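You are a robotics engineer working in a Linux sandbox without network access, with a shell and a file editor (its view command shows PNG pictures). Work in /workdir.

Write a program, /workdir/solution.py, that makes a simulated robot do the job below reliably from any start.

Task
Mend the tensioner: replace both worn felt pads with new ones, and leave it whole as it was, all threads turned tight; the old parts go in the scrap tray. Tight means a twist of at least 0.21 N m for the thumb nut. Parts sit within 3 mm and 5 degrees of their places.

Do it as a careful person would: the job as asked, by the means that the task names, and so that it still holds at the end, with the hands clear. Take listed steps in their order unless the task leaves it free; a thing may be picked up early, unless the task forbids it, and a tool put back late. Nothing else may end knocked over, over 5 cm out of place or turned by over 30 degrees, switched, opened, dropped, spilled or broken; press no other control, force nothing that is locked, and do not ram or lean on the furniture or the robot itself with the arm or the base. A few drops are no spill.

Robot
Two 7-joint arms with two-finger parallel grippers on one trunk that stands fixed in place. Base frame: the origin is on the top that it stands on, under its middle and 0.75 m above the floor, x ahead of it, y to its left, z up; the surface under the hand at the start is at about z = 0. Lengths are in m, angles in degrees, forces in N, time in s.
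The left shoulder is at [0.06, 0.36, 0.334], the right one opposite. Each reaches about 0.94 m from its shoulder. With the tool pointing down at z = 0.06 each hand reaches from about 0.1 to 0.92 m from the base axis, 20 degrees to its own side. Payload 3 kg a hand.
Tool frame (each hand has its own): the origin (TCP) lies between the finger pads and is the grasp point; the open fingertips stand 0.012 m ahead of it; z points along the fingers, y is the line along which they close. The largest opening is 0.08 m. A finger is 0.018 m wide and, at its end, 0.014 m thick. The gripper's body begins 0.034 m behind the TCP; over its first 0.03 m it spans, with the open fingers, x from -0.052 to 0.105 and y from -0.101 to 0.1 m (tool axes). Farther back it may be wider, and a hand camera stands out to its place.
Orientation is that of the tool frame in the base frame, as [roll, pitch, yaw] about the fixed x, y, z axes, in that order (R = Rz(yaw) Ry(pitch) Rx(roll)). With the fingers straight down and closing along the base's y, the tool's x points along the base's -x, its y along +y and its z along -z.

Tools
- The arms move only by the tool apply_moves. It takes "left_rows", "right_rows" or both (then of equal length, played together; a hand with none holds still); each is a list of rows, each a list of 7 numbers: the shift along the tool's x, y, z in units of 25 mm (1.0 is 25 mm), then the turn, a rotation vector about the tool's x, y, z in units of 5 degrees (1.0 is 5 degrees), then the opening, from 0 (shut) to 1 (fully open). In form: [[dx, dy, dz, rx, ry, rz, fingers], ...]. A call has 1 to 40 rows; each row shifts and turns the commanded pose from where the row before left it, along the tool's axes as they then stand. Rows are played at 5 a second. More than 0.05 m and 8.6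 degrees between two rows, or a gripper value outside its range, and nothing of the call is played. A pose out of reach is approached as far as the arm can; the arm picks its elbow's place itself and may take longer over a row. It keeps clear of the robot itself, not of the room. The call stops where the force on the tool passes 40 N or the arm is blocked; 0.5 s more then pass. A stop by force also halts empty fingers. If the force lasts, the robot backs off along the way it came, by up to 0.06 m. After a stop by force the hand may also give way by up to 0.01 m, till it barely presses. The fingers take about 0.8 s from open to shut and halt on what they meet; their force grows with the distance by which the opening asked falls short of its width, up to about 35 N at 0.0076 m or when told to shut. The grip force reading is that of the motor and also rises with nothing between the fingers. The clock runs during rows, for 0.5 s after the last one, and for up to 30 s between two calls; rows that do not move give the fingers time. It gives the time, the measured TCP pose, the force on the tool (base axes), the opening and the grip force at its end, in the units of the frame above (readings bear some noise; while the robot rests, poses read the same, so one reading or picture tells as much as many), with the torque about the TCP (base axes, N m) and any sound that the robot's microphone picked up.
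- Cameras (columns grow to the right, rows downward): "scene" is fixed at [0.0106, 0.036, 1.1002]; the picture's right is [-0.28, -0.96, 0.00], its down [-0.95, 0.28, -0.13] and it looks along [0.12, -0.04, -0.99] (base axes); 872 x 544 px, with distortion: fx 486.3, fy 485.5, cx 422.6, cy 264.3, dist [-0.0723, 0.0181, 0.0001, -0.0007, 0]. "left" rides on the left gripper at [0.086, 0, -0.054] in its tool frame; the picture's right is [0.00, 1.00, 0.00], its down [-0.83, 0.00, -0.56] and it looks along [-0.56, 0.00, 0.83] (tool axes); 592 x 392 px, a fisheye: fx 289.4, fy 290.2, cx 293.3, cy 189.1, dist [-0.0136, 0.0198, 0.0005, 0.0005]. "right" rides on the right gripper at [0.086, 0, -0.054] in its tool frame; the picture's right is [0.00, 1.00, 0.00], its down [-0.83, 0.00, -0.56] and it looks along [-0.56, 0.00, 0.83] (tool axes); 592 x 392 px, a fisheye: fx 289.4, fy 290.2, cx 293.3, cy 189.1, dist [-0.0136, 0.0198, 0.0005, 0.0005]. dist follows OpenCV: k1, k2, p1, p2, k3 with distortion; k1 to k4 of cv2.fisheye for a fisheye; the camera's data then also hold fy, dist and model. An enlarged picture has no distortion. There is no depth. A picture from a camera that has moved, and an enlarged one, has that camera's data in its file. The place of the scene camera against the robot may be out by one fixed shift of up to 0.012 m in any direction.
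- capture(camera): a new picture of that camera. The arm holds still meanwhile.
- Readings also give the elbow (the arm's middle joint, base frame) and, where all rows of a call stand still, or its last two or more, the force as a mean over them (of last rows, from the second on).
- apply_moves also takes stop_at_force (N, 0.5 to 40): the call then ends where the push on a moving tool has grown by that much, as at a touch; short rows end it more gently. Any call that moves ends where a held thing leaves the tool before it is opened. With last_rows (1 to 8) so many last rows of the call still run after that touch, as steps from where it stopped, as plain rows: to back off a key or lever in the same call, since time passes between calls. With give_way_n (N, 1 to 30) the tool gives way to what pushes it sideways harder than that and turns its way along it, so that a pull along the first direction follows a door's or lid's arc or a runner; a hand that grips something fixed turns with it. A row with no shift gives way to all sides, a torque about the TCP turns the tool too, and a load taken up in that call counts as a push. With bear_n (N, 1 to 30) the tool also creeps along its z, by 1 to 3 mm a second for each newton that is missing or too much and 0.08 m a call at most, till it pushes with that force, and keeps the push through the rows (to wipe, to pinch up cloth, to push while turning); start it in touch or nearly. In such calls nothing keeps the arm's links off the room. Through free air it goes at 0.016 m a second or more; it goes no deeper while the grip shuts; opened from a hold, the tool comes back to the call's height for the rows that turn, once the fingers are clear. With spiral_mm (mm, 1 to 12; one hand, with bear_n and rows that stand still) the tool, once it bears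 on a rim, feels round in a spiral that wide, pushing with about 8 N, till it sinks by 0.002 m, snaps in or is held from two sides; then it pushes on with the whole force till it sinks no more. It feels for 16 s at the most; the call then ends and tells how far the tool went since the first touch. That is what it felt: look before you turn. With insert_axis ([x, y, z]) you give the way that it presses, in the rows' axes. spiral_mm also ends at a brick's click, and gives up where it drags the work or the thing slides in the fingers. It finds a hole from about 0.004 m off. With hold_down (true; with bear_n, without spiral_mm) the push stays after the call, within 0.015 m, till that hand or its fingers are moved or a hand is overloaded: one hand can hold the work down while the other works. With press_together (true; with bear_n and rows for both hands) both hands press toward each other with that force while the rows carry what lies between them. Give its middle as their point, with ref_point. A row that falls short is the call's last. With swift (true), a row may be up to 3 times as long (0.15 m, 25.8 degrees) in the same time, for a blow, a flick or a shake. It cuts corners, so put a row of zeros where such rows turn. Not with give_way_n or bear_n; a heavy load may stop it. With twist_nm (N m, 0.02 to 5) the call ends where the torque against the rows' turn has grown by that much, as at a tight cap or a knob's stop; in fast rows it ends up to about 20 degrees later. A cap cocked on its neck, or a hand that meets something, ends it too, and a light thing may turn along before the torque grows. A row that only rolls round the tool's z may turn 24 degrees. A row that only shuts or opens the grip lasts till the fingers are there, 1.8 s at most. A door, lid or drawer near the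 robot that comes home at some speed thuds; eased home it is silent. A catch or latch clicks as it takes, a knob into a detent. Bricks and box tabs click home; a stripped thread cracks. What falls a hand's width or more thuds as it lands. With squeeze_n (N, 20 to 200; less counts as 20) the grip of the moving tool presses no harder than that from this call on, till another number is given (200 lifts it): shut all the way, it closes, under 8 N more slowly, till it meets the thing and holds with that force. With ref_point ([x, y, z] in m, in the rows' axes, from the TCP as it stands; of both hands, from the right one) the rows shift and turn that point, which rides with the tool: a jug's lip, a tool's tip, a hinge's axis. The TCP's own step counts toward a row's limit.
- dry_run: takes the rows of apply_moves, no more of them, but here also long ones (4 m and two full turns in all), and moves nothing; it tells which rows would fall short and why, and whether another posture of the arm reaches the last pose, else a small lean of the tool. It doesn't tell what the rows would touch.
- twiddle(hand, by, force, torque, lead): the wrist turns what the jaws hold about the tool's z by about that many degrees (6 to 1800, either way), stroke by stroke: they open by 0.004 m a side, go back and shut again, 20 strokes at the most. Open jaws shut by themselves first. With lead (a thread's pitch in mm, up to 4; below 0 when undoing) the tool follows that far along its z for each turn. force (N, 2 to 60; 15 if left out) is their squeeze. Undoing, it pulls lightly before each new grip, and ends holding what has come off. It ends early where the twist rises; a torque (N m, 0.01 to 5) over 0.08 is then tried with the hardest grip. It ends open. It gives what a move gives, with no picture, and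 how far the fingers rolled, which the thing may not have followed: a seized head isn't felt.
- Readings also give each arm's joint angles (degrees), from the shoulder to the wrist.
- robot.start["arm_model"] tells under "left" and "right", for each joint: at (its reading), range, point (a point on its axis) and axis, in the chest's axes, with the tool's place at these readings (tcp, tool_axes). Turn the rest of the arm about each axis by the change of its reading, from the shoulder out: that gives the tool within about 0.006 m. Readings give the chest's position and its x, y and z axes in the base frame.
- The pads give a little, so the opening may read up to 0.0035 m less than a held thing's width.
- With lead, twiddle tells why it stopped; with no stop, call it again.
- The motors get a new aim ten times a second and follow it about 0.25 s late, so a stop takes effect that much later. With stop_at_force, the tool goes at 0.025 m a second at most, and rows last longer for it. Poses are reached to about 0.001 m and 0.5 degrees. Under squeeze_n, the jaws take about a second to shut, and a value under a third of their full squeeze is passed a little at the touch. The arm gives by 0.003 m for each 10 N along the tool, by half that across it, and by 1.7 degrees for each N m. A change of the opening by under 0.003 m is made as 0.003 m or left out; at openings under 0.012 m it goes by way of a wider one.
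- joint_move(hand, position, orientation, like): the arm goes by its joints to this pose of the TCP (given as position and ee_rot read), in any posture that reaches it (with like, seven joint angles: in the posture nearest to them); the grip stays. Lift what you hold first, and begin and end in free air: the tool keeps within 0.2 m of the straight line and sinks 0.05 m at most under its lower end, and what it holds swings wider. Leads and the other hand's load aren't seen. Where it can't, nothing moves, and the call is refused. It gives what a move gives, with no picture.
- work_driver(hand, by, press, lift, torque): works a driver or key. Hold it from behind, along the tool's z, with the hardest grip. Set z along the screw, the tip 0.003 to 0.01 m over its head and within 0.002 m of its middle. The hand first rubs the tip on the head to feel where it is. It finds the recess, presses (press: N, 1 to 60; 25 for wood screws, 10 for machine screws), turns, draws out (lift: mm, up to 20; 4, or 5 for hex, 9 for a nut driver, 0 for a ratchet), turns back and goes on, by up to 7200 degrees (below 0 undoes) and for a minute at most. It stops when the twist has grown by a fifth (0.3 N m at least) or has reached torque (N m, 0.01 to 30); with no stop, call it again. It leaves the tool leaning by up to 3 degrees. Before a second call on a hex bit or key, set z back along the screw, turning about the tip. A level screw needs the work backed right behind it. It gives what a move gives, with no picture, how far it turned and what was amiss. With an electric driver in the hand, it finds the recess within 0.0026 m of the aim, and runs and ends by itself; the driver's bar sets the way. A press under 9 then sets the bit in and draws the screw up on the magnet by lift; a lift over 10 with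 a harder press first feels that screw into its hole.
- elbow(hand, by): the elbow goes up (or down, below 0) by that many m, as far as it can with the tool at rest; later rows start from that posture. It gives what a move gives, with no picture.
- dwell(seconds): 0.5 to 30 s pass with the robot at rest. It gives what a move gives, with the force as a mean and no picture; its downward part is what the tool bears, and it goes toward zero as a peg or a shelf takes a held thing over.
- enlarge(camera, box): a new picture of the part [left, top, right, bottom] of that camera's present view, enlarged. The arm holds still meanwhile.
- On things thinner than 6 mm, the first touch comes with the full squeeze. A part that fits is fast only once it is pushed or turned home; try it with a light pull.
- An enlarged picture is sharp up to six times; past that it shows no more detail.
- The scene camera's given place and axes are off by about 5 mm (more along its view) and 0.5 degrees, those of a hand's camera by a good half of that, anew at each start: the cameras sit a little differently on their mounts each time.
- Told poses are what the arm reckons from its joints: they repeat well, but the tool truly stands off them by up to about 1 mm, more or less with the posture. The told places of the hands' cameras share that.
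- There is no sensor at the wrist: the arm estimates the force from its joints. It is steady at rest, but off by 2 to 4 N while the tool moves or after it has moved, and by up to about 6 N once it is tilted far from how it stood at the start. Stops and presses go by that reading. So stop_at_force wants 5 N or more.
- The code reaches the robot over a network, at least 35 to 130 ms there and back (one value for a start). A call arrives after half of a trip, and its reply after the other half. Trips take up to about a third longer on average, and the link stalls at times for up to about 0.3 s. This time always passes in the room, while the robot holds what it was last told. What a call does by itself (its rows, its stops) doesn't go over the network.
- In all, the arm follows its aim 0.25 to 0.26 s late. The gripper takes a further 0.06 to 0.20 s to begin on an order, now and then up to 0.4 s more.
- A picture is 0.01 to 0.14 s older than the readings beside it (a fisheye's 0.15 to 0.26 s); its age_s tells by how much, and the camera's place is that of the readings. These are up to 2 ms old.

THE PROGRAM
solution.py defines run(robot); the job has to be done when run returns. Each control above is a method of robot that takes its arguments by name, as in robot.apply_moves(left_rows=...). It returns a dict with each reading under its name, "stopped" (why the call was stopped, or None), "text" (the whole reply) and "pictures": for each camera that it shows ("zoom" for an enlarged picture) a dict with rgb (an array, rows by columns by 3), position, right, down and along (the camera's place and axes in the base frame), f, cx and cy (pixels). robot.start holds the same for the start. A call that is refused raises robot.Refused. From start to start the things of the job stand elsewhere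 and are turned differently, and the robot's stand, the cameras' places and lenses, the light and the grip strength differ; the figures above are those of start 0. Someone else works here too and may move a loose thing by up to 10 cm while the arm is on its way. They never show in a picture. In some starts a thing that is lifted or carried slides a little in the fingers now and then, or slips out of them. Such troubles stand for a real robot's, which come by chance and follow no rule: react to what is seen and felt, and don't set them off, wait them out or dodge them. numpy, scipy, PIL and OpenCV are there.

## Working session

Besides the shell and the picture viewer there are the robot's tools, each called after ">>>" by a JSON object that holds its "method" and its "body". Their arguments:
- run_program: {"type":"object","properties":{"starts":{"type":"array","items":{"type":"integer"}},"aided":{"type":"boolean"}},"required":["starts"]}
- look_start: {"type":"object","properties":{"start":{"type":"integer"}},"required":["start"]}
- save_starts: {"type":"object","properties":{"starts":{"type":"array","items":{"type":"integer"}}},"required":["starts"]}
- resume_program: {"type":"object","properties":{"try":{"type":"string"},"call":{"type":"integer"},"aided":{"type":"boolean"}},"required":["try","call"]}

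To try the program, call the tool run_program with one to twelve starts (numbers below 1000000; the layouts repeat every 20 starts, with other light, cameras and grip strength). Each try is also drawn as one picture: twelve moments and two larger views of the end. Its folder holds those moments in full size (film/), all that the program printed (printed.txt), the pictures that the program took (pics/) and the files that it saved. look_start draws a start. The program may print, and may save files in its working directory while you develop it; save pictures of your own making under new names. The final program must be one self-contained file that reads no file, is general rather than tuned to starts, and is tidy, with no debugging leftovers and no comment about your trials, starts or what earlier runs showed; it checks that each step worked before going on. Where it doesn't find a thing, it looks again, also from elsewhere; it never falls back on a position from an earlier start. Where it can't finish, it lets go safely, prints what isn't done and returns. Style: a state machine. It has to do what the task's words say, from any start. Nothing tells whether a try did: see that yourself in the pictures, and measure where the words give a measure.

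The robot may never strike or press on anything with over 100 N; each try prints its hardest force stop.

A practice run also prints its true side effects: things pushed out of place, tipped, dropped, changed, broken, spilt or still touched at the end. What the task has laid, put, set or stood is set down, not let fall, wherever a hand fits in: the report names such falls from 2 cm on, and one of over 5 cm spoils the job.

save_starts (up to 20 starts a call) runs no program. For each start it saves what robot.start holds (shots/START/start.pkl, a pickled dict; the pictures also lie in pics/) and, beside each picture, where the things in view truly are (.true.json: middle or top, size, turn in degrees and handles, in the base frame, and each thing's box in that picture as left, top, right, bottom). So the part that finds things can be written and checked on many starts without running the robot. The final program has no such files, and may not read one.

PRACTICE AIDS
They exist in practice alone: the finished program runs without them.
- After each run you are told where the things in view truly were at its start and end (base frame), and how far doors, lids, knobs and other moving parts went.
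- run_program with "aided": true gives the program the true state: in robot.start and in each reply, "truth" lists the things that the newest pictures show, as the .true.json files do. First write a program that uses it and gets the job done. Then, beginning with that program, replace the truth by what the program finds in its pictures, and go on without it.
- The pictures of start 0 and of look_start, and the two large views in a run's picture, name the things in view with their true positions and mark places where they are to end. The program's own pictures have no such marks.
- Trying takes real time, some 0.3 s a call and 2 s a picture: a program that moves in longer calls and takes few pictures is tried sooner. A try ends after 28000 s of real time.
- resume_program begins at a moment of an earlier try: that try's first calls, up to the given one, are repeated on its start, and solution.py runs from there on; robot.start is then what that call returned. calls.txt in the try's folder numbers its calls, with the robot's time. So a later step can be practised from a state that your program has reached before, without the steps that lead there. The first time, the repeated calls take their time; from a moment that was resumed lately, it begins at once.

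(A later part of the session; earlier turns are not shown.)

```bash
cd /workdir && cat dev/src/50_job*; cat dev/dbg.py dev/build.sh dev/sm.sh dev/st.sh
```

```text
# ---------------------------------------------------------------------------------------------
# The job
# ---------------------------------------------------------------------------------------------

LOOKOUTS = [Stance(np.array(point), heading, pitch) for point, heading, pitch in (
    ([0.36, -0.20, 0.36], -90, 12), ([0.27, 0.10, 0.31], -90, 12), ([0.24, 0.24, 0.31], -90, 20),
    ([0.22, 0.12, 0.31], 0, 12), ([0.24, 0.10, 0.31], -200, 20), ([0.40, -0.25, 0.31], -200, 12),
    ([0.36, -0.15, 0.31], -20, 12))]
LEFT_ARM_AWAY = dict(position=[0.522, 0.399, 0.676], orientation=[-173.1, -1.0, 179.6],
                     like=[60, -8, -60, 70, 0, 115, 0])

TO_UNDO, OFF, TO_TIGHTEN, TIGHT = 'to undo', 'off', 'to tighten', 'tight'
HALF_TURNS = 13                 # from where a nut's thread takes until it is home
LEAD = 0.000625                 # of half a turn
UNDO_FROM, TIGHTEN_FROM = -160, 20
LEAST_TWIST, AMPLE_TWIST = 0.25, 0.42
PATIENCE, MOST_STEPS = 20, 300


class Job:
    """The state machine. Each state is a method that returns the next state."""

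    def __init__(self, robot):
        self.robot, self.arm, self.left_arm = robot, Arm(robot, 'right'), Arm(robot, 'left')
        self.bench, self.mount, self.mat = Bench(), np.zeros(6), None
        self.site = self.tray = None        # the frames of the guard in its place, and of the tray
        self.stack = list(WORN_STACK)
        self.nuts, self.half_turns = [TO_UNDO, TO_UNDO], [HALF_TURNS, HALF_TURNS]
        self.idle_twist = []
        self.loose, self.scrap = [], []     # parts on the bench; poses of pads in the tray's frame
        self.refuted, self.taken = [], []   # parts that were not there; places found occupied
        self.held = self.hold = None        # the kind in the hand, and its frame in the tool's
        self.astray = None                  # a kind that may have stayed on the studs
        self.views, self.tour = [], iter(LOOKOUTS)
        self.resume = self.make_room

    def run(self):
        state, troubles = self.make_room, 0
        for _ in range(MOST_STEPS):
            try:
                state = state()
            except (Trouble, self.robot.Refused) as trouble:
                print(f'Trouble in {state.__name__}: {trouble}')
                state, troubles = self.recover, troubles + 1
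            if state is None:
                return
            if troubles > PATIENCE:
                break
        self.give_up()

    # ----- states: getting ready

    def make_room(self):
        left = self.left_arm
        left.move(left.stance.at_height(0.45), replace(left.stance, p=np.array([0.50, 0.40, 0.60])))
        self.resume = self.survey
        self.robot.joint_move(hand='left', **LEFT_ARM_AWAY)
        self.arm.move(self.arm.stance.at_height(0.42), replace(LOOKOUTS[0].at_height(0.42), heading=-135))
        return self.survey

    def survey(self):
        """Find the tensioner by its guard, seen alike from two places."""
        views = []
        for lookout in LOOKOUTS:
            self.arm.move(lookout)
            views.append(self.look())
            for guard in find(views[-1], GUARD, GUARD_TOP, 0.5, studs_with_nuts)[:1]:
                self.arm.move(Stance(guard.at_height(HIGH).p + [-0.02, 0.03, 0], -90, 12))
                views.append(self.look())
                for again in find(views[-1], GUARD, GUARD_TOP, 0.6, studs_with_nuts):
                    if apart(guard.p, again.p) < 0.025:
                        self.site, self.views = again.facing(-90), views
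                        return self.measure
        raise Trouble('the tensioner is not in sight')

    def measure(self):
        """Look at the guard from all round, for its exact place and the camera's."""
        views = []
        for swing, z in ((0, 0.22), (-80, 0.13), (0, 0.12), (80, 0.13)):
            self.arm.move(Stance(self.site.at_height(z).p, self.site.yaw + swing))
            views.append(self.look())
        mount, site = calibrate(views, self.site, studs_with_nuts)
        if min(support(view, GUARD, site, studs_with_nuts(site)) for view in views) < 0.75:
            raise Trouble('the guard could not be measured')
        self.mount, self.site = mount, site
        for view in [*self.views, views[0]][::-1]:
            view.camera = view.told.nudged(mount)
            self.note_tray(view)
            self.note(view, NEW_PAD)
        self.resume = self.decide
        return self.decide

    def decide(self):
        if self.held is WORN_PAD:
            return self.discard
        if self.held is not None:
            if self.held is not self.wanted or not self.holds_squarely():
                return self.set_aside
            return self.start_nut if self.held is NUT else self.fit_part
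        if TO_UNDO in self.nuts:
            return self.undo_nut
        if TO_TIGHTEN in self.nuts:
            return self.tighten_nut
        if self.wanted is not None:
            return self.fetch
        return self.lift_off if self.stack != MENDED_STACK[:len(self.stack)] else self.inspect

    # ----- states: taking apart

    def undo_nut(self):
        stud = self.nuts.index(TO_UNDO)
        self.reach_nut(stud, UNDO_FROM)
        for _ in range(HALF_TURNS + 8):
            self.grip_nut(stud, UNDO_FROM)
            self.arm.move(replace(self.arm.stance, heading=UNDO_FROM + 180), swing=22.5)
            self.half_turns[stud] = max(-1, self.half_turns[stud] - 1)
            if self.half_turns[stud] < 0 and self.arm.feel(self.arm.height + 0.008, 8, 0.002, slack=0.01):
                self.nuts[stud], self.held, self.hold = OFF, NUT, plain_hold(NUT)
                self.rise()
                return self.set_aside
        raise Trouble('a thumb nut does not come off')

    def lift_off(self):
        part = Part(self.stack[-1], self.seat(self.stack))
        self.go(Grasp().stance(part).at_height(TRAVEL))
        self.astray = self.stack.pop()
        if not self.sits(self.look(), part):
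            raise Trouble(f'the {part.kind.name} is not seen on the stack')
        self.take(part, Grasp())
        return self.decide

    def set_aside(self):
        kind, room = self.held, self.room()
        leeway = 0.006 if self.measure_hold() else 0.02
        way, goal = self.plan(room, map(self.stance_for, parking_places(kind, self.site, room)))
        self.arm.move(*way)
        part = Part(kind, goal.frame @ self.hold)
        self.put_down(goal, leeway)
        self.loose.insert(0, part)
        if not self.sight(part):
            raise Trouble(f'the {kind.name} is not where it was put')
        return self.decide

    def discard(self):
        if self.tray is None:
            self.look_about(self.note_tray)
        tray = self.tray
        floors = [TRAY_FLOOR + level * WORN_PAD.height for level in range(len(self.scrap) + 1)]
        way, goal = self.plan(self.room(), map(self.stance_for, tray_places(tray, floors)))
        self.arm.move(*way)
        if not self.note_tray(self.look()):
            self.look_about(self.note_tray)
            return self.discard
        if apart(self.tray.p, tray.p) > 0.004 or abs(wrap(self.tray.yaw - tray.yaw)) > 3:
            return self.discard
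        pad = goal.frame @ self.hold
        self.put_down(goal, 0.012)
        view = self.look()
        self.note_tray(view)
        for seen in patches(view, WORN_PAD, pad.p[2]):
            if apart(seen.p, pad.p) < 0.025 and self.in_tray(seen):
                self.scrap.append(self.tray.inverse() @ seen)
                return self.decide
        raise Trouble('the worn pad is not seen in the tray')

    # ----- states: putting together

    def fetch(self):
        kind = self.wanted
        part = next((part for part in self.loose if part.kind is kind), None)
        if part is None:
            self.look_about(lambda view: self.note(view, kind))
            return self.fetch
        options = {grasp.stance(part): grasp for grasp in grasps(part)}
        try:
            way, goal = self.plan(self.room(part), options)
        except Trouble:
            self.forget(part)
            raise
        self.arm.move(*way)
        grasp, planned = options[goal], part.pose
        if not self.sight(part) or apart(part.pose.p, planned.p) > 0.012:
            return self.fetch
        self.arm.move(grasp.stance(part).raised(NEAR))
        if not self.sight(part) or apart(part.pose.p, planned.p) > 0.016:
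            self.arm.move(way[-1])
            return self.fetch
        self.take(part, grasp)
        self.loose.remove(part)
        return self.decide

    def fit_part(self):
        """Lower the held part over the studs."""
        kind = self.held
        seat = self.seat([*self.stack, kind])
        above = seat.at_height(STUD_TOP + kind.height + 0.012)
        self.go(self.stance_for(seat).at_height(TRAVEL))
        self.arm.move(self.stance_for(above))
        if not (self.measure_hold() and self.holds_squarely()):
            self.rise()
            return self.set_aside
        self.astray = kind
        self.arm.settle(self.stance_for(above))
        home = self.stance_for(seat).p[2]
        for _ in range(3):
            if self.arm.feel(home - (0.0005 if kind.soft else 0.004), shift=0.002):
                break
            if self.arm.height < home + 0.002:
                break
            self.arm.feel_round(8, 3)
        if self.arm.height > home + 0.003:
            raise Trouble(f'the {kind.name} does not go down on the studs')
        self.let_go()
        self.arm.feel(STUD_TOP + 0.014, 10, 0.005)
        self.arm.move(Grasp().stance(Part(kind, seat)).at_height(TRAVEL))
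        if not self.sits(self.look(), Part(kind, seat)):
            raise Trouble(f'the {kind.name} does not sit in its place')
        self.stack.append(kind)
        self.astray = None
        return self.decide

    def start_nut(self):
        stud = self.nuts.index(OFF)
        seat = Frame.level(*studs(self.site)[stud][:2], NUT_TOP + HALF_TURNS * LEAD, TIGHTEN_FROM)
        self.go(self.stance_for(seat).at_height(TRAVEL))
        if not (self.measure_hold() and self.holds_squarely()):
            return self.set_aside
        goal = self.stance_for(seat)
        self.arm.settle(goal.raised(0.015))
        if self.arm.feel(goal.p[2] - 0.006, shift=0.002):
            raise Trouble('the thumb nut met no stud')
        if self.arm.height > goal.p[2] + 0.004:
            self.arm.feel_round(6, 3)
        if self.arm.height > goal.p[2] + 0.004:
            raise Trouble('the thumb nut does not go onto its stud')
        self.let_go()
        self.nuts[stud], self.half_turns[stud] = TO_TIGHTEN, 0
        return self.tighten_nut

    def tighten_nut(self):
        stud = self.nuts.index(TO_TIGHTEN)
        self.reach_nut(stud, TIGHTEN_FROM)
        tight = False
        while not tight and self.half_turns[stud] < HALF_TURNS + 8:
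            self.grip_nut(stud, TIGHTEN_FROM)
            end = replace(self.arm.stance, heading=TIGHTEN_FROM - 180)
            if self.half_turns[stud] < HALF_TURNS - 2 and not self.arm.play([end], swing=22.5, twist_nm=0.3):
                self.idle_twist.append(self.arm.read('moment')[2])
            else:
                tight = self.turn_by_feel(end)
            self.half_turns[stud] += not tight
        if not tight or self.half_turns[stud] < HALF_TURNS - 4:
            self.nuts[stud], self.half_turns[stud] = TO_UNDO, min(self.half_turns[stud], HALF_TURNS) * tight
            raise Trouble('a thumb nut does not run home on its thread')
        self.nuts[stud] = TIGHT
        self.arm.fingers(NUT.width + 0.01)
        self.rise()
        return self.decide

    def inspect(self):
        """Try the first nut again now that the second bears too, and look the whole over."""
        self.nuts[0] = TO_TIGHTEN
        self.tighten_nut()
        self.go(Stance(self.site.at_height(TRAVEL).p, self.site.yaw))
        if not is_there(self.look(), GUARD, self.site, studs_with_nuts(self.site)):
            raise Trouble('the guard is not seen in its place')
        self.go(LOOKOUTS[0])
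        print('The tensioner is mended.')

    # ----- states: when something has gone wrong

    def recover(self):
        if self.resume != self.decide:
            self.arm.move(self.arm.stance.at_height(max(HIGH, self.arm.stance.p[2])))
            return self.resume
        if self.held is not None:
            self.arm.fingers(shut_on(self.held))
        if not self.grips(self.held):
            self.held = None
            self.arm.fingers(min(WIDE_OPEN, max(0.04, self.arm.read('opening') + 0.01)))
        self.rise()
        if self.held is not None:
            return self.set_aside
        return self.decide if self.astray is None else self.sound_stack

    def sound_stack(self):
        """Feel how high the stack is, to learn whether the last part handled is still on the studs."""
        kind = self.astray
        self.go(Stance(self.site.at_height(TRAVEL).p, self.site.yaw, opening=0.0))
        self.arm.feel(max(0.046, self.seat(self.stack).p[2] + 0.010), 8)
        top = self.arm.height - 0.012
        self.rise()
        if abs(top - self.seat([*self.stack, kind]).p[2]) < 0.003:
            self.stack.append(kind)
        elif top > self.seat([*self.stack, kind]).p[2]:
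            part = Part(kind, self.site.at_height(top))
            self.arm.move(Grasp().stance(part).at_height(TRAVEL))
            self.take(part, Grasp())
        self.astray = None
        return self.decide

    def give_up(self):
        try:
            if self.held is not None:
                self.rise()
                self.set_aside()
        except (Trouble, self.robot.Refused):
            self.arm.play([self.arm.stance.at_height(0.012)], 0.004, stop_at_force=6)
        self.arm.fingers(min(WIDE_OPEN, self.arm.read('opening') + 0.02))
        self.arm.play([self.arm.stance.at_height(HIGH)])
        print(f'Not finished. On the studs: {", ".join(kind.name for kind in self.stack) or "nothing"}; '
              f'thumb nuts: {" and ".join(self.nuts)}; worn pads in the tray: {len(self.scrap)} of 2.')

    # ----- what is known

    @property
    def wanted(self):
        """The kind of part to be brought next, if any."""
        if self.stack.count(WORN_PAD) + len(self.scrap) < 2:
            return WORN_PAD
        if self.stack == MENDED_STACK:
            return NUT if OFF in self.nuts else None
        return MENDED_STACK[len(self.stack)] if self.stack == MENDED_STACK[:len(self.stack)] else None

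    @property
    def scrapped(self):
        return [Part(WORN_PAD, self.tray @ pose) for pose in self.scrap]

    def seat(self, stack):
        """The pose of the top part of a stack."""
        return self.site.at_height(PEDESTAL_TOP + sum(kind.height for kind in stack))

    def fixed_boxes(self):
        return tensioner_boxes(self.site) + (tray_boxes(self.tray) if self.tray else [])

    def room(self, but=None):
        boxes = self.fixed_boxes() + self.taken + [box_of(part) for part in self.loose + self.scrapped if part is not but]
        return Room(self.bench, boxes, [box_of(but)] if but else [])

    def in_tray(self, pose):
        return bool(Box(self.tray, TRAY.length, TRAY.width).covers(pose.apply(underside(WORN_PAD))).all())

    def grips(self, kind):
        """Whether the fingers are shut on something as wide as a part of this kind."""
        return (kind is not None and abs(self.arm.read('opening') - kind.width) < 0.008
                and self.arm.read('finger_force') > 1.0)

    def holds_squarely(self):
        slide = plain_hold(self.held).inverse() @ self.hold
        return abs(slide.p[0]) < 0.006 and abs(slide.p[2]) < 0.003 and slide.angle < 4

    def stance_for(self, pose):
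        """How the hand must stand for the part that it holds to have a pose."""
        tool = pose @ self.hold.inverse()
        return Stance.of(tool, self.arm.stance.opening, natural_heading(tool.p))

    # ----- looking

    def look(self):
        self.arm.play([self.arm.stance])
        picture = self.robot.capture(camera='right')['pictures']['right']
        if self.mat is None:
            self.mat = mat_colour(View(picture, self.mount, (1, 1, 1)))
        view = View(picture, self.mount, self.mat)
        if self.held is not PLATE:      # which mirrors the mat
            self.bench.add(view)
        return view

    def look_about(self, finds):
        """Look from one place after another until a picture shows what is sought."""
        for lookout in self.tour:
            self.go(replace(lookout, opening=self.arm.stance.opening if self.held else WIDE_OPEN))
            if finds(self.look()):
                return
        self.tour, self.refuted = iter(LOOKOUTS), []
        raise Trouble('what is sought is nowhere in sight')

    def note(self, view, kind):
        """Remember what may be loose parts of a kind. Returns whether there were new ones."""
        count, room = len(self.loose), self.room()
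        for guess in patches(view, kind, kind.height):
            known = [part.pose for part in self.loose + self.scrapped + self.refuted] + [self.site]
            if all(apart(guess.p, pose.p) > 0.02 for pose in known) and room.lies_open(kind, guess):
                pose = snap_level(view, kind, guess, 0.008)
                if support(view, kind, pose) > 0.4:
                    self.loose.append(Part(kind, pose))
        return len(self.loose) > count

    def forget(self, part):
        self.loose.remove(part)
        self.refuted.append(part)

    def note_tray(self, view):
        for tray in find(view, TRAY, TRAY.height, 0.55)[:1]:
            self.tray = tray.facing(self.tray.yaw if self.tray else -90)
            return True
        return False

    def sight(self, part):
        """Bring a loose part's pose up to date. If it has gone, see whether it lies elsewhere."""
        view, kind = self.look(), part.kind
        floor = max([box.pose.p[2] for box in self.fixed_boxes() if box.covers(part.pose.p)], default=0.0)
        pose = snap_level(view, kind, part.pose.at_height(floor + kind.height), 0.012)
        if not is_there(view, kind, pose):
            self.forget(part)
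            self.note(view, kind)
            return False
        part.pose = pose
        return True

    def sits(self, view, part):
        """Whether a part is seen in its place on the studs."""
        uprights = bare_studs(self.site)
        pose = fit(view, part.kind, part.pose, (0.001, 0.001, 0.001, 0, 0, 1), uprights)
        return is_there(view, part.kind, pose, uprights, 0.55)

    def measure_hold(self):
        """See how the part sits in the fingers. Returns whether that could be told."""
        view, kind, tool = self.look(), self.held, self.arm.frame
        if not self.grips(kind):
            raise Trouble(f'the {kind.name} has left the fingers')
        if kind.soft:
            kind = replace(kind, width=self.arm.read('opening'))
        pose = vote(view, kind, tool @ self.hold, (0.008, 0, 0.004, 0, 8, 0))
        pose = fit(view, kind, pose, (0.002, 0.0004, 0.002, 0.3, 2, 0 if kind is NUT else 0.3))
        if not is_there(view, kind, pose, least=0.6):
            return False
        self.hold = tool.inverse() @ pose
        return True

    # ----- doing

    def route(self, room, goal, below=()):
        """A free way in reach to a stance, from which the hand can go on to those below."""
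        here = self.arm.stance
        load = NO_LOAD if self.held is None else self.hold.apply(underside(self.held))
        if not all(may_reach(stance) and room.takes(stance, load) for stance in (*below[::-1], goal)):
            return None
        hub = Stance(self.site.at_height(TRAVEL).p, self.site.yaw)
        for check in (True, False):
            free = (way for way, low in ways(here, goal, hub) if low == check and all(
                may_reach(s, 160) and (not low or room.takes(s, load)) for s in steps(here, way, 0.02, 10)))
            for way in islice(free, 2):
                if self.arm.reaches([*way, *below]):
                    return way
        return None

    def plan(self, room, goals):
        """The first of these low stances that can be reached, and the way to its hover."""
        for goal in goals:
            way = self.route(room, hover_over(goal), (goal.raised(NEAR), goal))
            if way:
                return way, goal
        raise Trouble('there is no room for the hand')

    def go(self, goal):
        way = self.route(self.room(), goal)
        if way is None:
            raise Trouble('there is no free way')
        self.arm.move(*way)

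    def rise(self):
        """Go up to the height for travel, by feel as long as the fingers are among things."""
        if not self.arm.feel(max(self.arm.stance.p[2], min(self.arm.stance.p[2] + 0.025, 0.105)), 15, 0.005):
            raise Trouble('the hand is caught')
        self.arm.move(self.arm.stance.at_height(max(TRAVEL, self.arm.stance.p[2])), shift=0.015)

    def take(self, part, grasp):
        """Shut the fingers on a part and lift it, slowly as long as it may be on the studs."""
        kind, goal = part.kind, grasp.stance(part)
        self.arm.settle(goal.raised(NEAR))
        if not self.arm.feel(goal.p[2], 8) and self.arm.height > goal.p[2] + 0.003:
            raise Trouble(f'the fingers met something over the {kind.name}')
        self.arm.fingers(shut_on(kind))
        if not self.grips(kind):
            raise Trouble(f'the fingers did not shut on the {kind.name}')
        self.held, self.hold = kind, grasp.hold(part)
        self.tour, self.refuted = iter(LOOKOUTS), []
        on_studs = apart(goal.p, self.site.p) < 0.02
        if not self.arm.feel(STUD_TOP + 0.025 if on_studs else goal.p[2] + 0.02, 15, 0.004):
            raise Trouble(f'the {kind.name} is caught')
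        self.arm.move(replace(hover_over(goal), opening=shut_on(kind)), shift=0.02)
        if not self.grips(kind):
            raise Trouble(f'the {kind.name} has left the fingers')

    def put_down(self, goal, leeway):
        kind = self.held
        self.arm.move(goal.raised(NEAR), shift=0.02)
        self.arm.feel(goal.p[2] - (0.0005 if kind.soft else 0.004))
        if self.arm.height > goal.p[2] + leeway:
            self.taken.append(box_of(Part(kind, self.arm.frame @ self.hold)))
            raise Trouble(f'something lies where the {kind.name} was to go')
        self.let_go()
        self.astray = None
        goal = replace(goal, opening=self.arm.stance.opening)
        self.arm.move(goal.raised(NEAR), hover_over(goal), shift=0.02)

    def let_go(self):
        self.arm.fingers(self.held.width + 0.01)
        self.held = self.hold = None

    def nut_stance(self, stud, heading):
        z = NUT_TOP + NUT.grip_height + max(0, HALF_TURNS - self.half_turns[stud]) * LEAD
        return Stance(np.array([*studs(self.site)[stud][:2], z]), heading, opening=NUT.width + 0.01)

    def reach_nut(self, stud, heading):
        goal = self.nut_stance(stud, heading)
        if np.linalg.norm(goal.p - self.arm.stance.p) > 0.008:
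            self.go(goal.at_height(TRAVEL))
            self.arm.settle(goal.raised(0.025))
            if not self.arm.feel(goal.p[2], 8, 0.005):
                raise Trouble('the fingers met something over a thumb nut')

    def grip_nut(self, stud, heading):
        """Open, swing back to the start of a stroke, and shut on the nut."""
        here, start = self.arm.stance, self.nut_stance(stud, heading)
        self.arm.move(replace(here, opening=start.opening), replace(start, heading=here.heading), start, start,
                      replace(start, opening=0.0), swing=22.5)
        if abs(self.arm.read('opening') - NUT.width) > 0.004:
            raise Trouble('the fingers did not shut on a thumb nut')

    def turn_by_feel(self, end):
        """Turn a nut on in small steps. Returns whether it came tight.

        With a weak grip the fingers ride over the knurl, and so open a little, before the twist is ample.
        """
        idle = np.median(self.idle_twist or [0.0])
        twists, narrowest = [], self.arm.read('opening')
        for stance in steps(self.arm.stance, [end], 0.01, 6):
            self.arm.move(stance)
            twists.append(self.arm.read('moment')[2] - idle)
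            narrowest = min(narrowest, self.arm.read('opening'))
            rides = self.arm.read('opening') > narrowest + 0.0004
            if twists[-1] > AMPLE_TWIST or (rides and max(twists[-4:]) > LEAST_TWIST):
                return True
        return False


def run(robot):
    Job(robot).run()


# ======================= development only =======================
import os as _os, time as _time, pickle as _pickle, traceback as _tb
_LOG = open('log.txt', 'w')
def _log(*a): print(*a, file=_LOG, flush=True)
def _f(fr): return '(%s|%s)' % (' '.join('%.1f' % v for v in fr.p * 1000), ' '.join('%.1f' % v for v in Rotation.from_matrix(fr.R).as_euler('xyz', degrees=True)))
class _Proxy:
    def __init__(s, r): s.r = r; s.start = r.start; s.Refused = r.Refused; s.n = 0; s.t = 0; s.dry = 0; s.truth = None; s.pic = 0
    def __getattr__(s, name):
        def call(**kw):
            s.n += 1
            out = getattr(s.r, name)(**kw)
            if name == 'dry_run':
                s.dry += 1; m = out.get('right hand would fall short')
                if m: _log('   dry', s.n, m[m.index('('):][:90])
            elif name == 'capture':
                s.truth = out.get('truth'); s.pic = s.n
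                if s.truth: _log('   truth', s.n, ' '.join('%s%s/%s/%s' % (t['name'].split()[0][:4], [round(v * 1000) for v in t.get('centre', t.get('top'))], t['yaw'], t.get('tilt', 0)) for t in s.truth if t['name'] not in ('leaflet', 'stock carton')).replace(', ', ','))
            else:
                s.t = out['t']
                extra = [l for l in out['text'].split('\n') if not l.startswith(('left', 'right', 'chest', 't:', 'head', 'stopped', 'stops so'))]
                _log('   %d t%.1f' % (s.n, s.t), {k: (len(v) if k.endswith('rows') else v) for k, v in kw.items() if k in ('right_rows', 'stop_at_force', 'bear_n', 'twist_nm')}, [round(v * 1000, 1) for v in out['right_position']], out['right_ee_rot'], 'F', out['right_contact_force'], 'Mz', out['right_moment'][2], 'op', out['right_opening'], out['right_finger_force'], (out['stopped'] or '')[30:90], extra or '')
            return out
        return call
_P = None
_look = Job.look
def look(self):
    v = _look(self); v.n = _P.pic; v.tool = self.arm.frame
    return v
Job.look = look
_support = support
_SEEN = []
def support(view, kind, pose, uprights=()):
    s = _support(view, kind, pose, uprights)
    c = top_colours(view, kind, pose); r, _, b = np.median(c / c[:, 1:2], axis=0); g = c[:, 1]
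    _log('  see', view.n, kind.name, _f(pose), 'sup %.2f r%.2f b%.2f g%.0f groove%.2f' % (s, r, b, np.median(g), g[6:15].min() / min(np.median(g[:6]), np.median(g[15:]))))
    _SEEN.append(dict(n=view.n, kind=kind.name, w=kind.width, p=pose.p, R=pose.R, up=list(uprights), s=s, state=_P.state, tool=(view.tool.p, view.tool.R), truth=_P.truth if view.n == _P.pic else None))
    return s
_check = Job.measure_hold
def measure_hold(self):
    r = _check(self); _log('  hold', r, self.held.name, _f(plain_hold(self.held).inverse() @ self.hold)); return r
Job.measure_hold = measure_hold
def print(*a, _p=print, **k):
    if k.get('file') or not str(a[0]).startswith('Trouble'): _p(*a, **k)
def _wrap_state(name):
    f = getattr(Job, name)
    def g(self):
        _P.state = name; c0 = _time.process_time()
        _log('STATE', name, 'call', _P.n, 't%.0f' % _P.t, 'held', self.held and self.held.name, [k.name.split()[0] for k in self.stack], self.nuts, self.half_turns, 'loose', [(p.kind.name, (p.pose.p[:2] * 1000).round().tolist()) for p in self.loose], 'dry', _P.dry, 'cpu%.0f' % c0)
        if name == 'decide':
            _pickle.dump({k: v for k, v in self.__dict__.items() if k in ('mount', 'mat')} | dict(seen=_SEEN, heights=self.bench.heights), open('state.pkl', 'wb'))
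        try: return f(self)
        except (Trouble, self.robot.Refused) as e:
            _log('TROUBLE', name, _P.n, str(e)[:200]); raise
    g.__name__ = name
    setattr(Job, name, g)
for _n in STATES: _wrap_state(_n)
def run(robot):
    global _P
    _P = _Proxy(robot); _P.state = ''
    job = Job(_P)
    try: job.run()
    except Exception:
        _log(_tb.format_exc()); print(_tb.format_exc()[-400:])
    _pickle.dump(dict(mount=job.mount, mat=job.mat, seen=_SEEN, heights=job.bench.heights), open('state.pkl', 'wb'))
    _log('END t%.0f calls %d dry %d' % (_P.t, _P.n, _P.dry))
#!/bin/bash
# build.sh [final]
cd /workdir/dev
cat src/*.py > /workdir/solution.py
if [ "$1" != final ]; then
  S=$(python - <<'P'
import re
s=open('/workdir/solution.py').read()
s=s[s.index('# ----- states'):s.index('# ----- what is known')]
print(re.findall(r'def (\w+)\(self\)',s))
P
)
  echo "STATES = $S" >> /workdir/solution.py; cat dbg.py >> /workdir/solution.py
fi
python -m py_compile /workdir/solution.py && python -m pyflakes /workdir/solution.py 2>/dev/null; wc -l /workdir/solution.py
#!/bin/bash
# sm.sh run  : one line a start + troubles
for d in /workdir/runs/$1_*; do echo "== $(basename $d) $(tail -1 $d/log.txt | cut -c1-80) | $(tail -1 $d/printed.txt | cut -c1-100)"; grep TROUBLE $d/log.txt | sed 's/stopped in row [0-9]* (right hand): //; s/; the commanded.*//; s/TROUBLE //' | cut -c1-90 | head -${2:-6}; done
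#!/bin/bash
# st.sh run_start from to : log between two calls
awk -v a=$2 -v b=$3 '{ if ($1 ~ /^[0-9]+$/) n=$1; else if ($1=="truth"||$1=="dry") n=$2; if (n>=a && n<=b) print }' /workdir/runs/$1/log.txt | sed "s/'right_rows'/r/; s/'stop_at_force'/sf/; s/the force on the tool changed by as much as was asked.*/TOUCH/; s/, /,/g" | grep -v "${4:-^zzz}" | cut -c1-${5:-200}
```

View /workdir/start0/pics/000_scene.png

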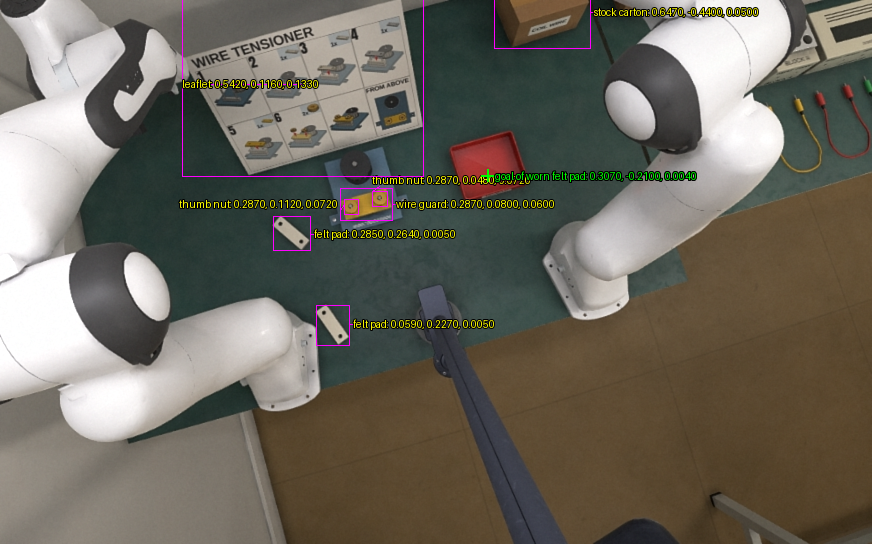

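```bash
cd /workdir && cat dev/ov.py; ls runs | tail -30; dev/sm.sh 016 12; nproc; free -g | head -2; df -h . | tail -1
```

```text
# ov.py rundir out cols cell [n or n:kindprefix]...   overlays of logged sightings
import pickle,glob,sys,json,os
for f in sorted(glob.glob('/workdir/dev/src/[0-4]*.py')): exec(open(f).read())
KINDS={k.name:k for k in (NUT,GUARD,PLATE,NEW_PAD,WORN_PAD,TRAY)}
def kind_of(s):
    k=KINDS[s['kind']]; return replace(k,width=s.get('w',k.width)) if k.soft else k
def load(d):
    return pickle.load(open(f'{d}/state.pkl','rb'))
def view(d,n,S=None):
    S=S or load(d); caps=[int(l.split()[0]) for l in open(f'{d}/calls.txt') if 'capture' in l]
    fs=sorted(glob.glob(f'{d}/pics/*_right.png'),key=lambda f:int(os.path.basename(f).split('_')[0]))[1:]; f=fs[caps.index(n)]
    P=json.load(open(f[:-3]+'json')); P['rgb']=cv2.imread(f)[:,:,::-1]
    v=View(P,S['mount'],S['mat']); v.raw=P['rgb']; return v
def draw(v,kind,pose,up=(),s=3,pad=25):
    e=Edges(v,kind,pose,2.5,up); im=cv2.resize(v.raw[:,:,::-1],None,fx=s,fy=s,interpolation=cv2.INTER_CUBIC).copy()
    if len(e.pixels)==0: return im
    o,t=e.peaks()
    for p,oo,tt in zip(e.pixels,o,t): cv2.circle(im,tuple(((p+.5)*s-.5).round().astype(int).tolist()),2,(0,0,255) if abs(oo)>1 or tt<.2 else (255,0,0),-1)
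    m=(e.pixels.min(0)+e.pixels.max(0))/2; h=np.ptp(e.pixels,axis=0).max()/2+pad
    a=np.maximum((m-h)*s,0).astype(int); b=((m+h)*s).astype(int)
    return im[a[1]:b[1],a[0]:b[0]]
def sheet(ims,out,cols,cell):
    rows=[]
    ims2=[]
    for im,t in ims:
        k=cell/max(im.shape[:2]); im=cv2.resize(im,None,fx=k,fy=k,interpolation=cv2.INTER_AREA)[:cell,:cell].copy(); cv2.putText(im,t,(4,14),0,.45,(255,0,255),1); ims2.append(im)
    for i in range(0,len(ims2),cols):
        r=ims2[i:i+cols]; o=np.zeros((max(x.shape[0] for x in r),cell*cols,3),np.uint8)
        for j,x in enumerate(r): o[:x.shape[0],j*cell:j*cell+x.shape[1]]=x
        rows.append(o)
    cv2.imwrite(out,np.vstack(rows))
if __name__=='__main__':
    out,cols,cell=sys.argv[1],int(sys.argv[2]),int(sys.argv[3]); ims=[]
    for a in sys.argv[4:]:
        if a.startswith('runs/'): d='/workdir/'+a; S=load(d); continue
        if a=='map':
            h=S['heights']; ims.append((cv2.applyColorMap(np.uint8(h[::-1,::-1]/.28*255),cv2.COLORMAP_JET).repeat(3,0).repeat(3,1),'map')); continue
        n,_,k=a.partition(':'); n=int(n); v=view(d,n,S)
        ss=[s for s in S['seen'] if s['n']==n and s['kind'].startswith(k)] if k!='raw' else []
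        if not ss: ims.append((v.raw[:,:,::-1].copy(),f'{d[-3:]} {n}'))
        for s in ss[:1]: ims.append((draw(v,kind_of(s),Frame(s['p'],s['R']),s['up']),f"{d[-3:]} {n} {s['kind']} {s['s']:.2f}"))
    sheet(ims,out,cols,cell)
002_start1
003_start0
004_start0
005_start0
006_start0
007_start0
008_start1
009_start1
010_start1
011_start1
012_start1
013_start1
014_start100
014_start101
014_start102
014_start103
014_start104
014_start105
014_start106
014_start107
014_start108
014_start116
014_start118
014_start119
015_start201
015_start202
016_start201
016_start202
016_start203
016_start206
== 016_start201 END t1226 calls 893 dry 78 | Not finished. On the studs: new pad, new pad, pressure plate, wire guard; thumb nuts: tight and tigh
lift_off 183 the held thing left the tool
fetch 253 the new pad has left the fingers
fetch 325 the fingers did not shut on the new pad
fetch 338 the fingers did not shut on the new pad
fetch 353 the held thing left the tool
fetch 426 the held thing left the tool
inspect 644 the guard is not seen in its place
inspect 662 the guard is not seen in its place
inspect 678 the guard is not seen in its place
inspect 694 the guard is not seen in its place
inspect 711 the guard is not seen in its place
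inspect 728 the guard is not seen in its place
== 016_start202 END t530 calls 339 dry 17 | Not finished. On the studs: new pad; thumb nuts: off and off; worn pads in the tray: 2 of 2.
fit_part 214 the new pad does not sit in its place
set_aside 237 there is no room for the hand
set_aside 242 there is no room for the hand
set_aside 247 there is no room for the hand
set_aside 252 there is no room for the hand
set_aside 257 there is no room for the hand
set_aside 262 there is no room for the hand
set_aside 267 there is no room for the hand
set_aside 272 there is no room for the hand
set_aside 277 there is no room for the hand
set_aside 282 there is no room for the hand
set_aside 287 there is no room for the hand
== 016_start203 END t1910 calls 1726 dry 154 | Not finished. On the studs: nothing; thumb nuts: off and off; worn pads in the tray: 2 of 2.
== 016_start206 END t515 calls 356 dry 49 | Not finished. On the studs: nothing; thumb nuts: off and off; worn pads in the tray: 2 of 2.
fetch 188 there is no room for the hand
fetch 193 there is no room for the hand
fetch 200 there is no room for the hand
fetch 215 there is no free way
fetch 226 what is sought is nowhere in sight
fetch 237 there is no room for the hand
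fetch 240 there is no room for the hand
fetch 255 there is no free way
fetch 262 there is no room for the hand
fetch 269 what is sought is nowhere in sight
fetch 280 there is no room for the hand
fetch 283 there is no room for the hand
2
               total        used        free      shared  buff/cache   available
Mem:               3           0           3           0           0           3
/dev/vda        252G  2.2G   79G   3% /
```

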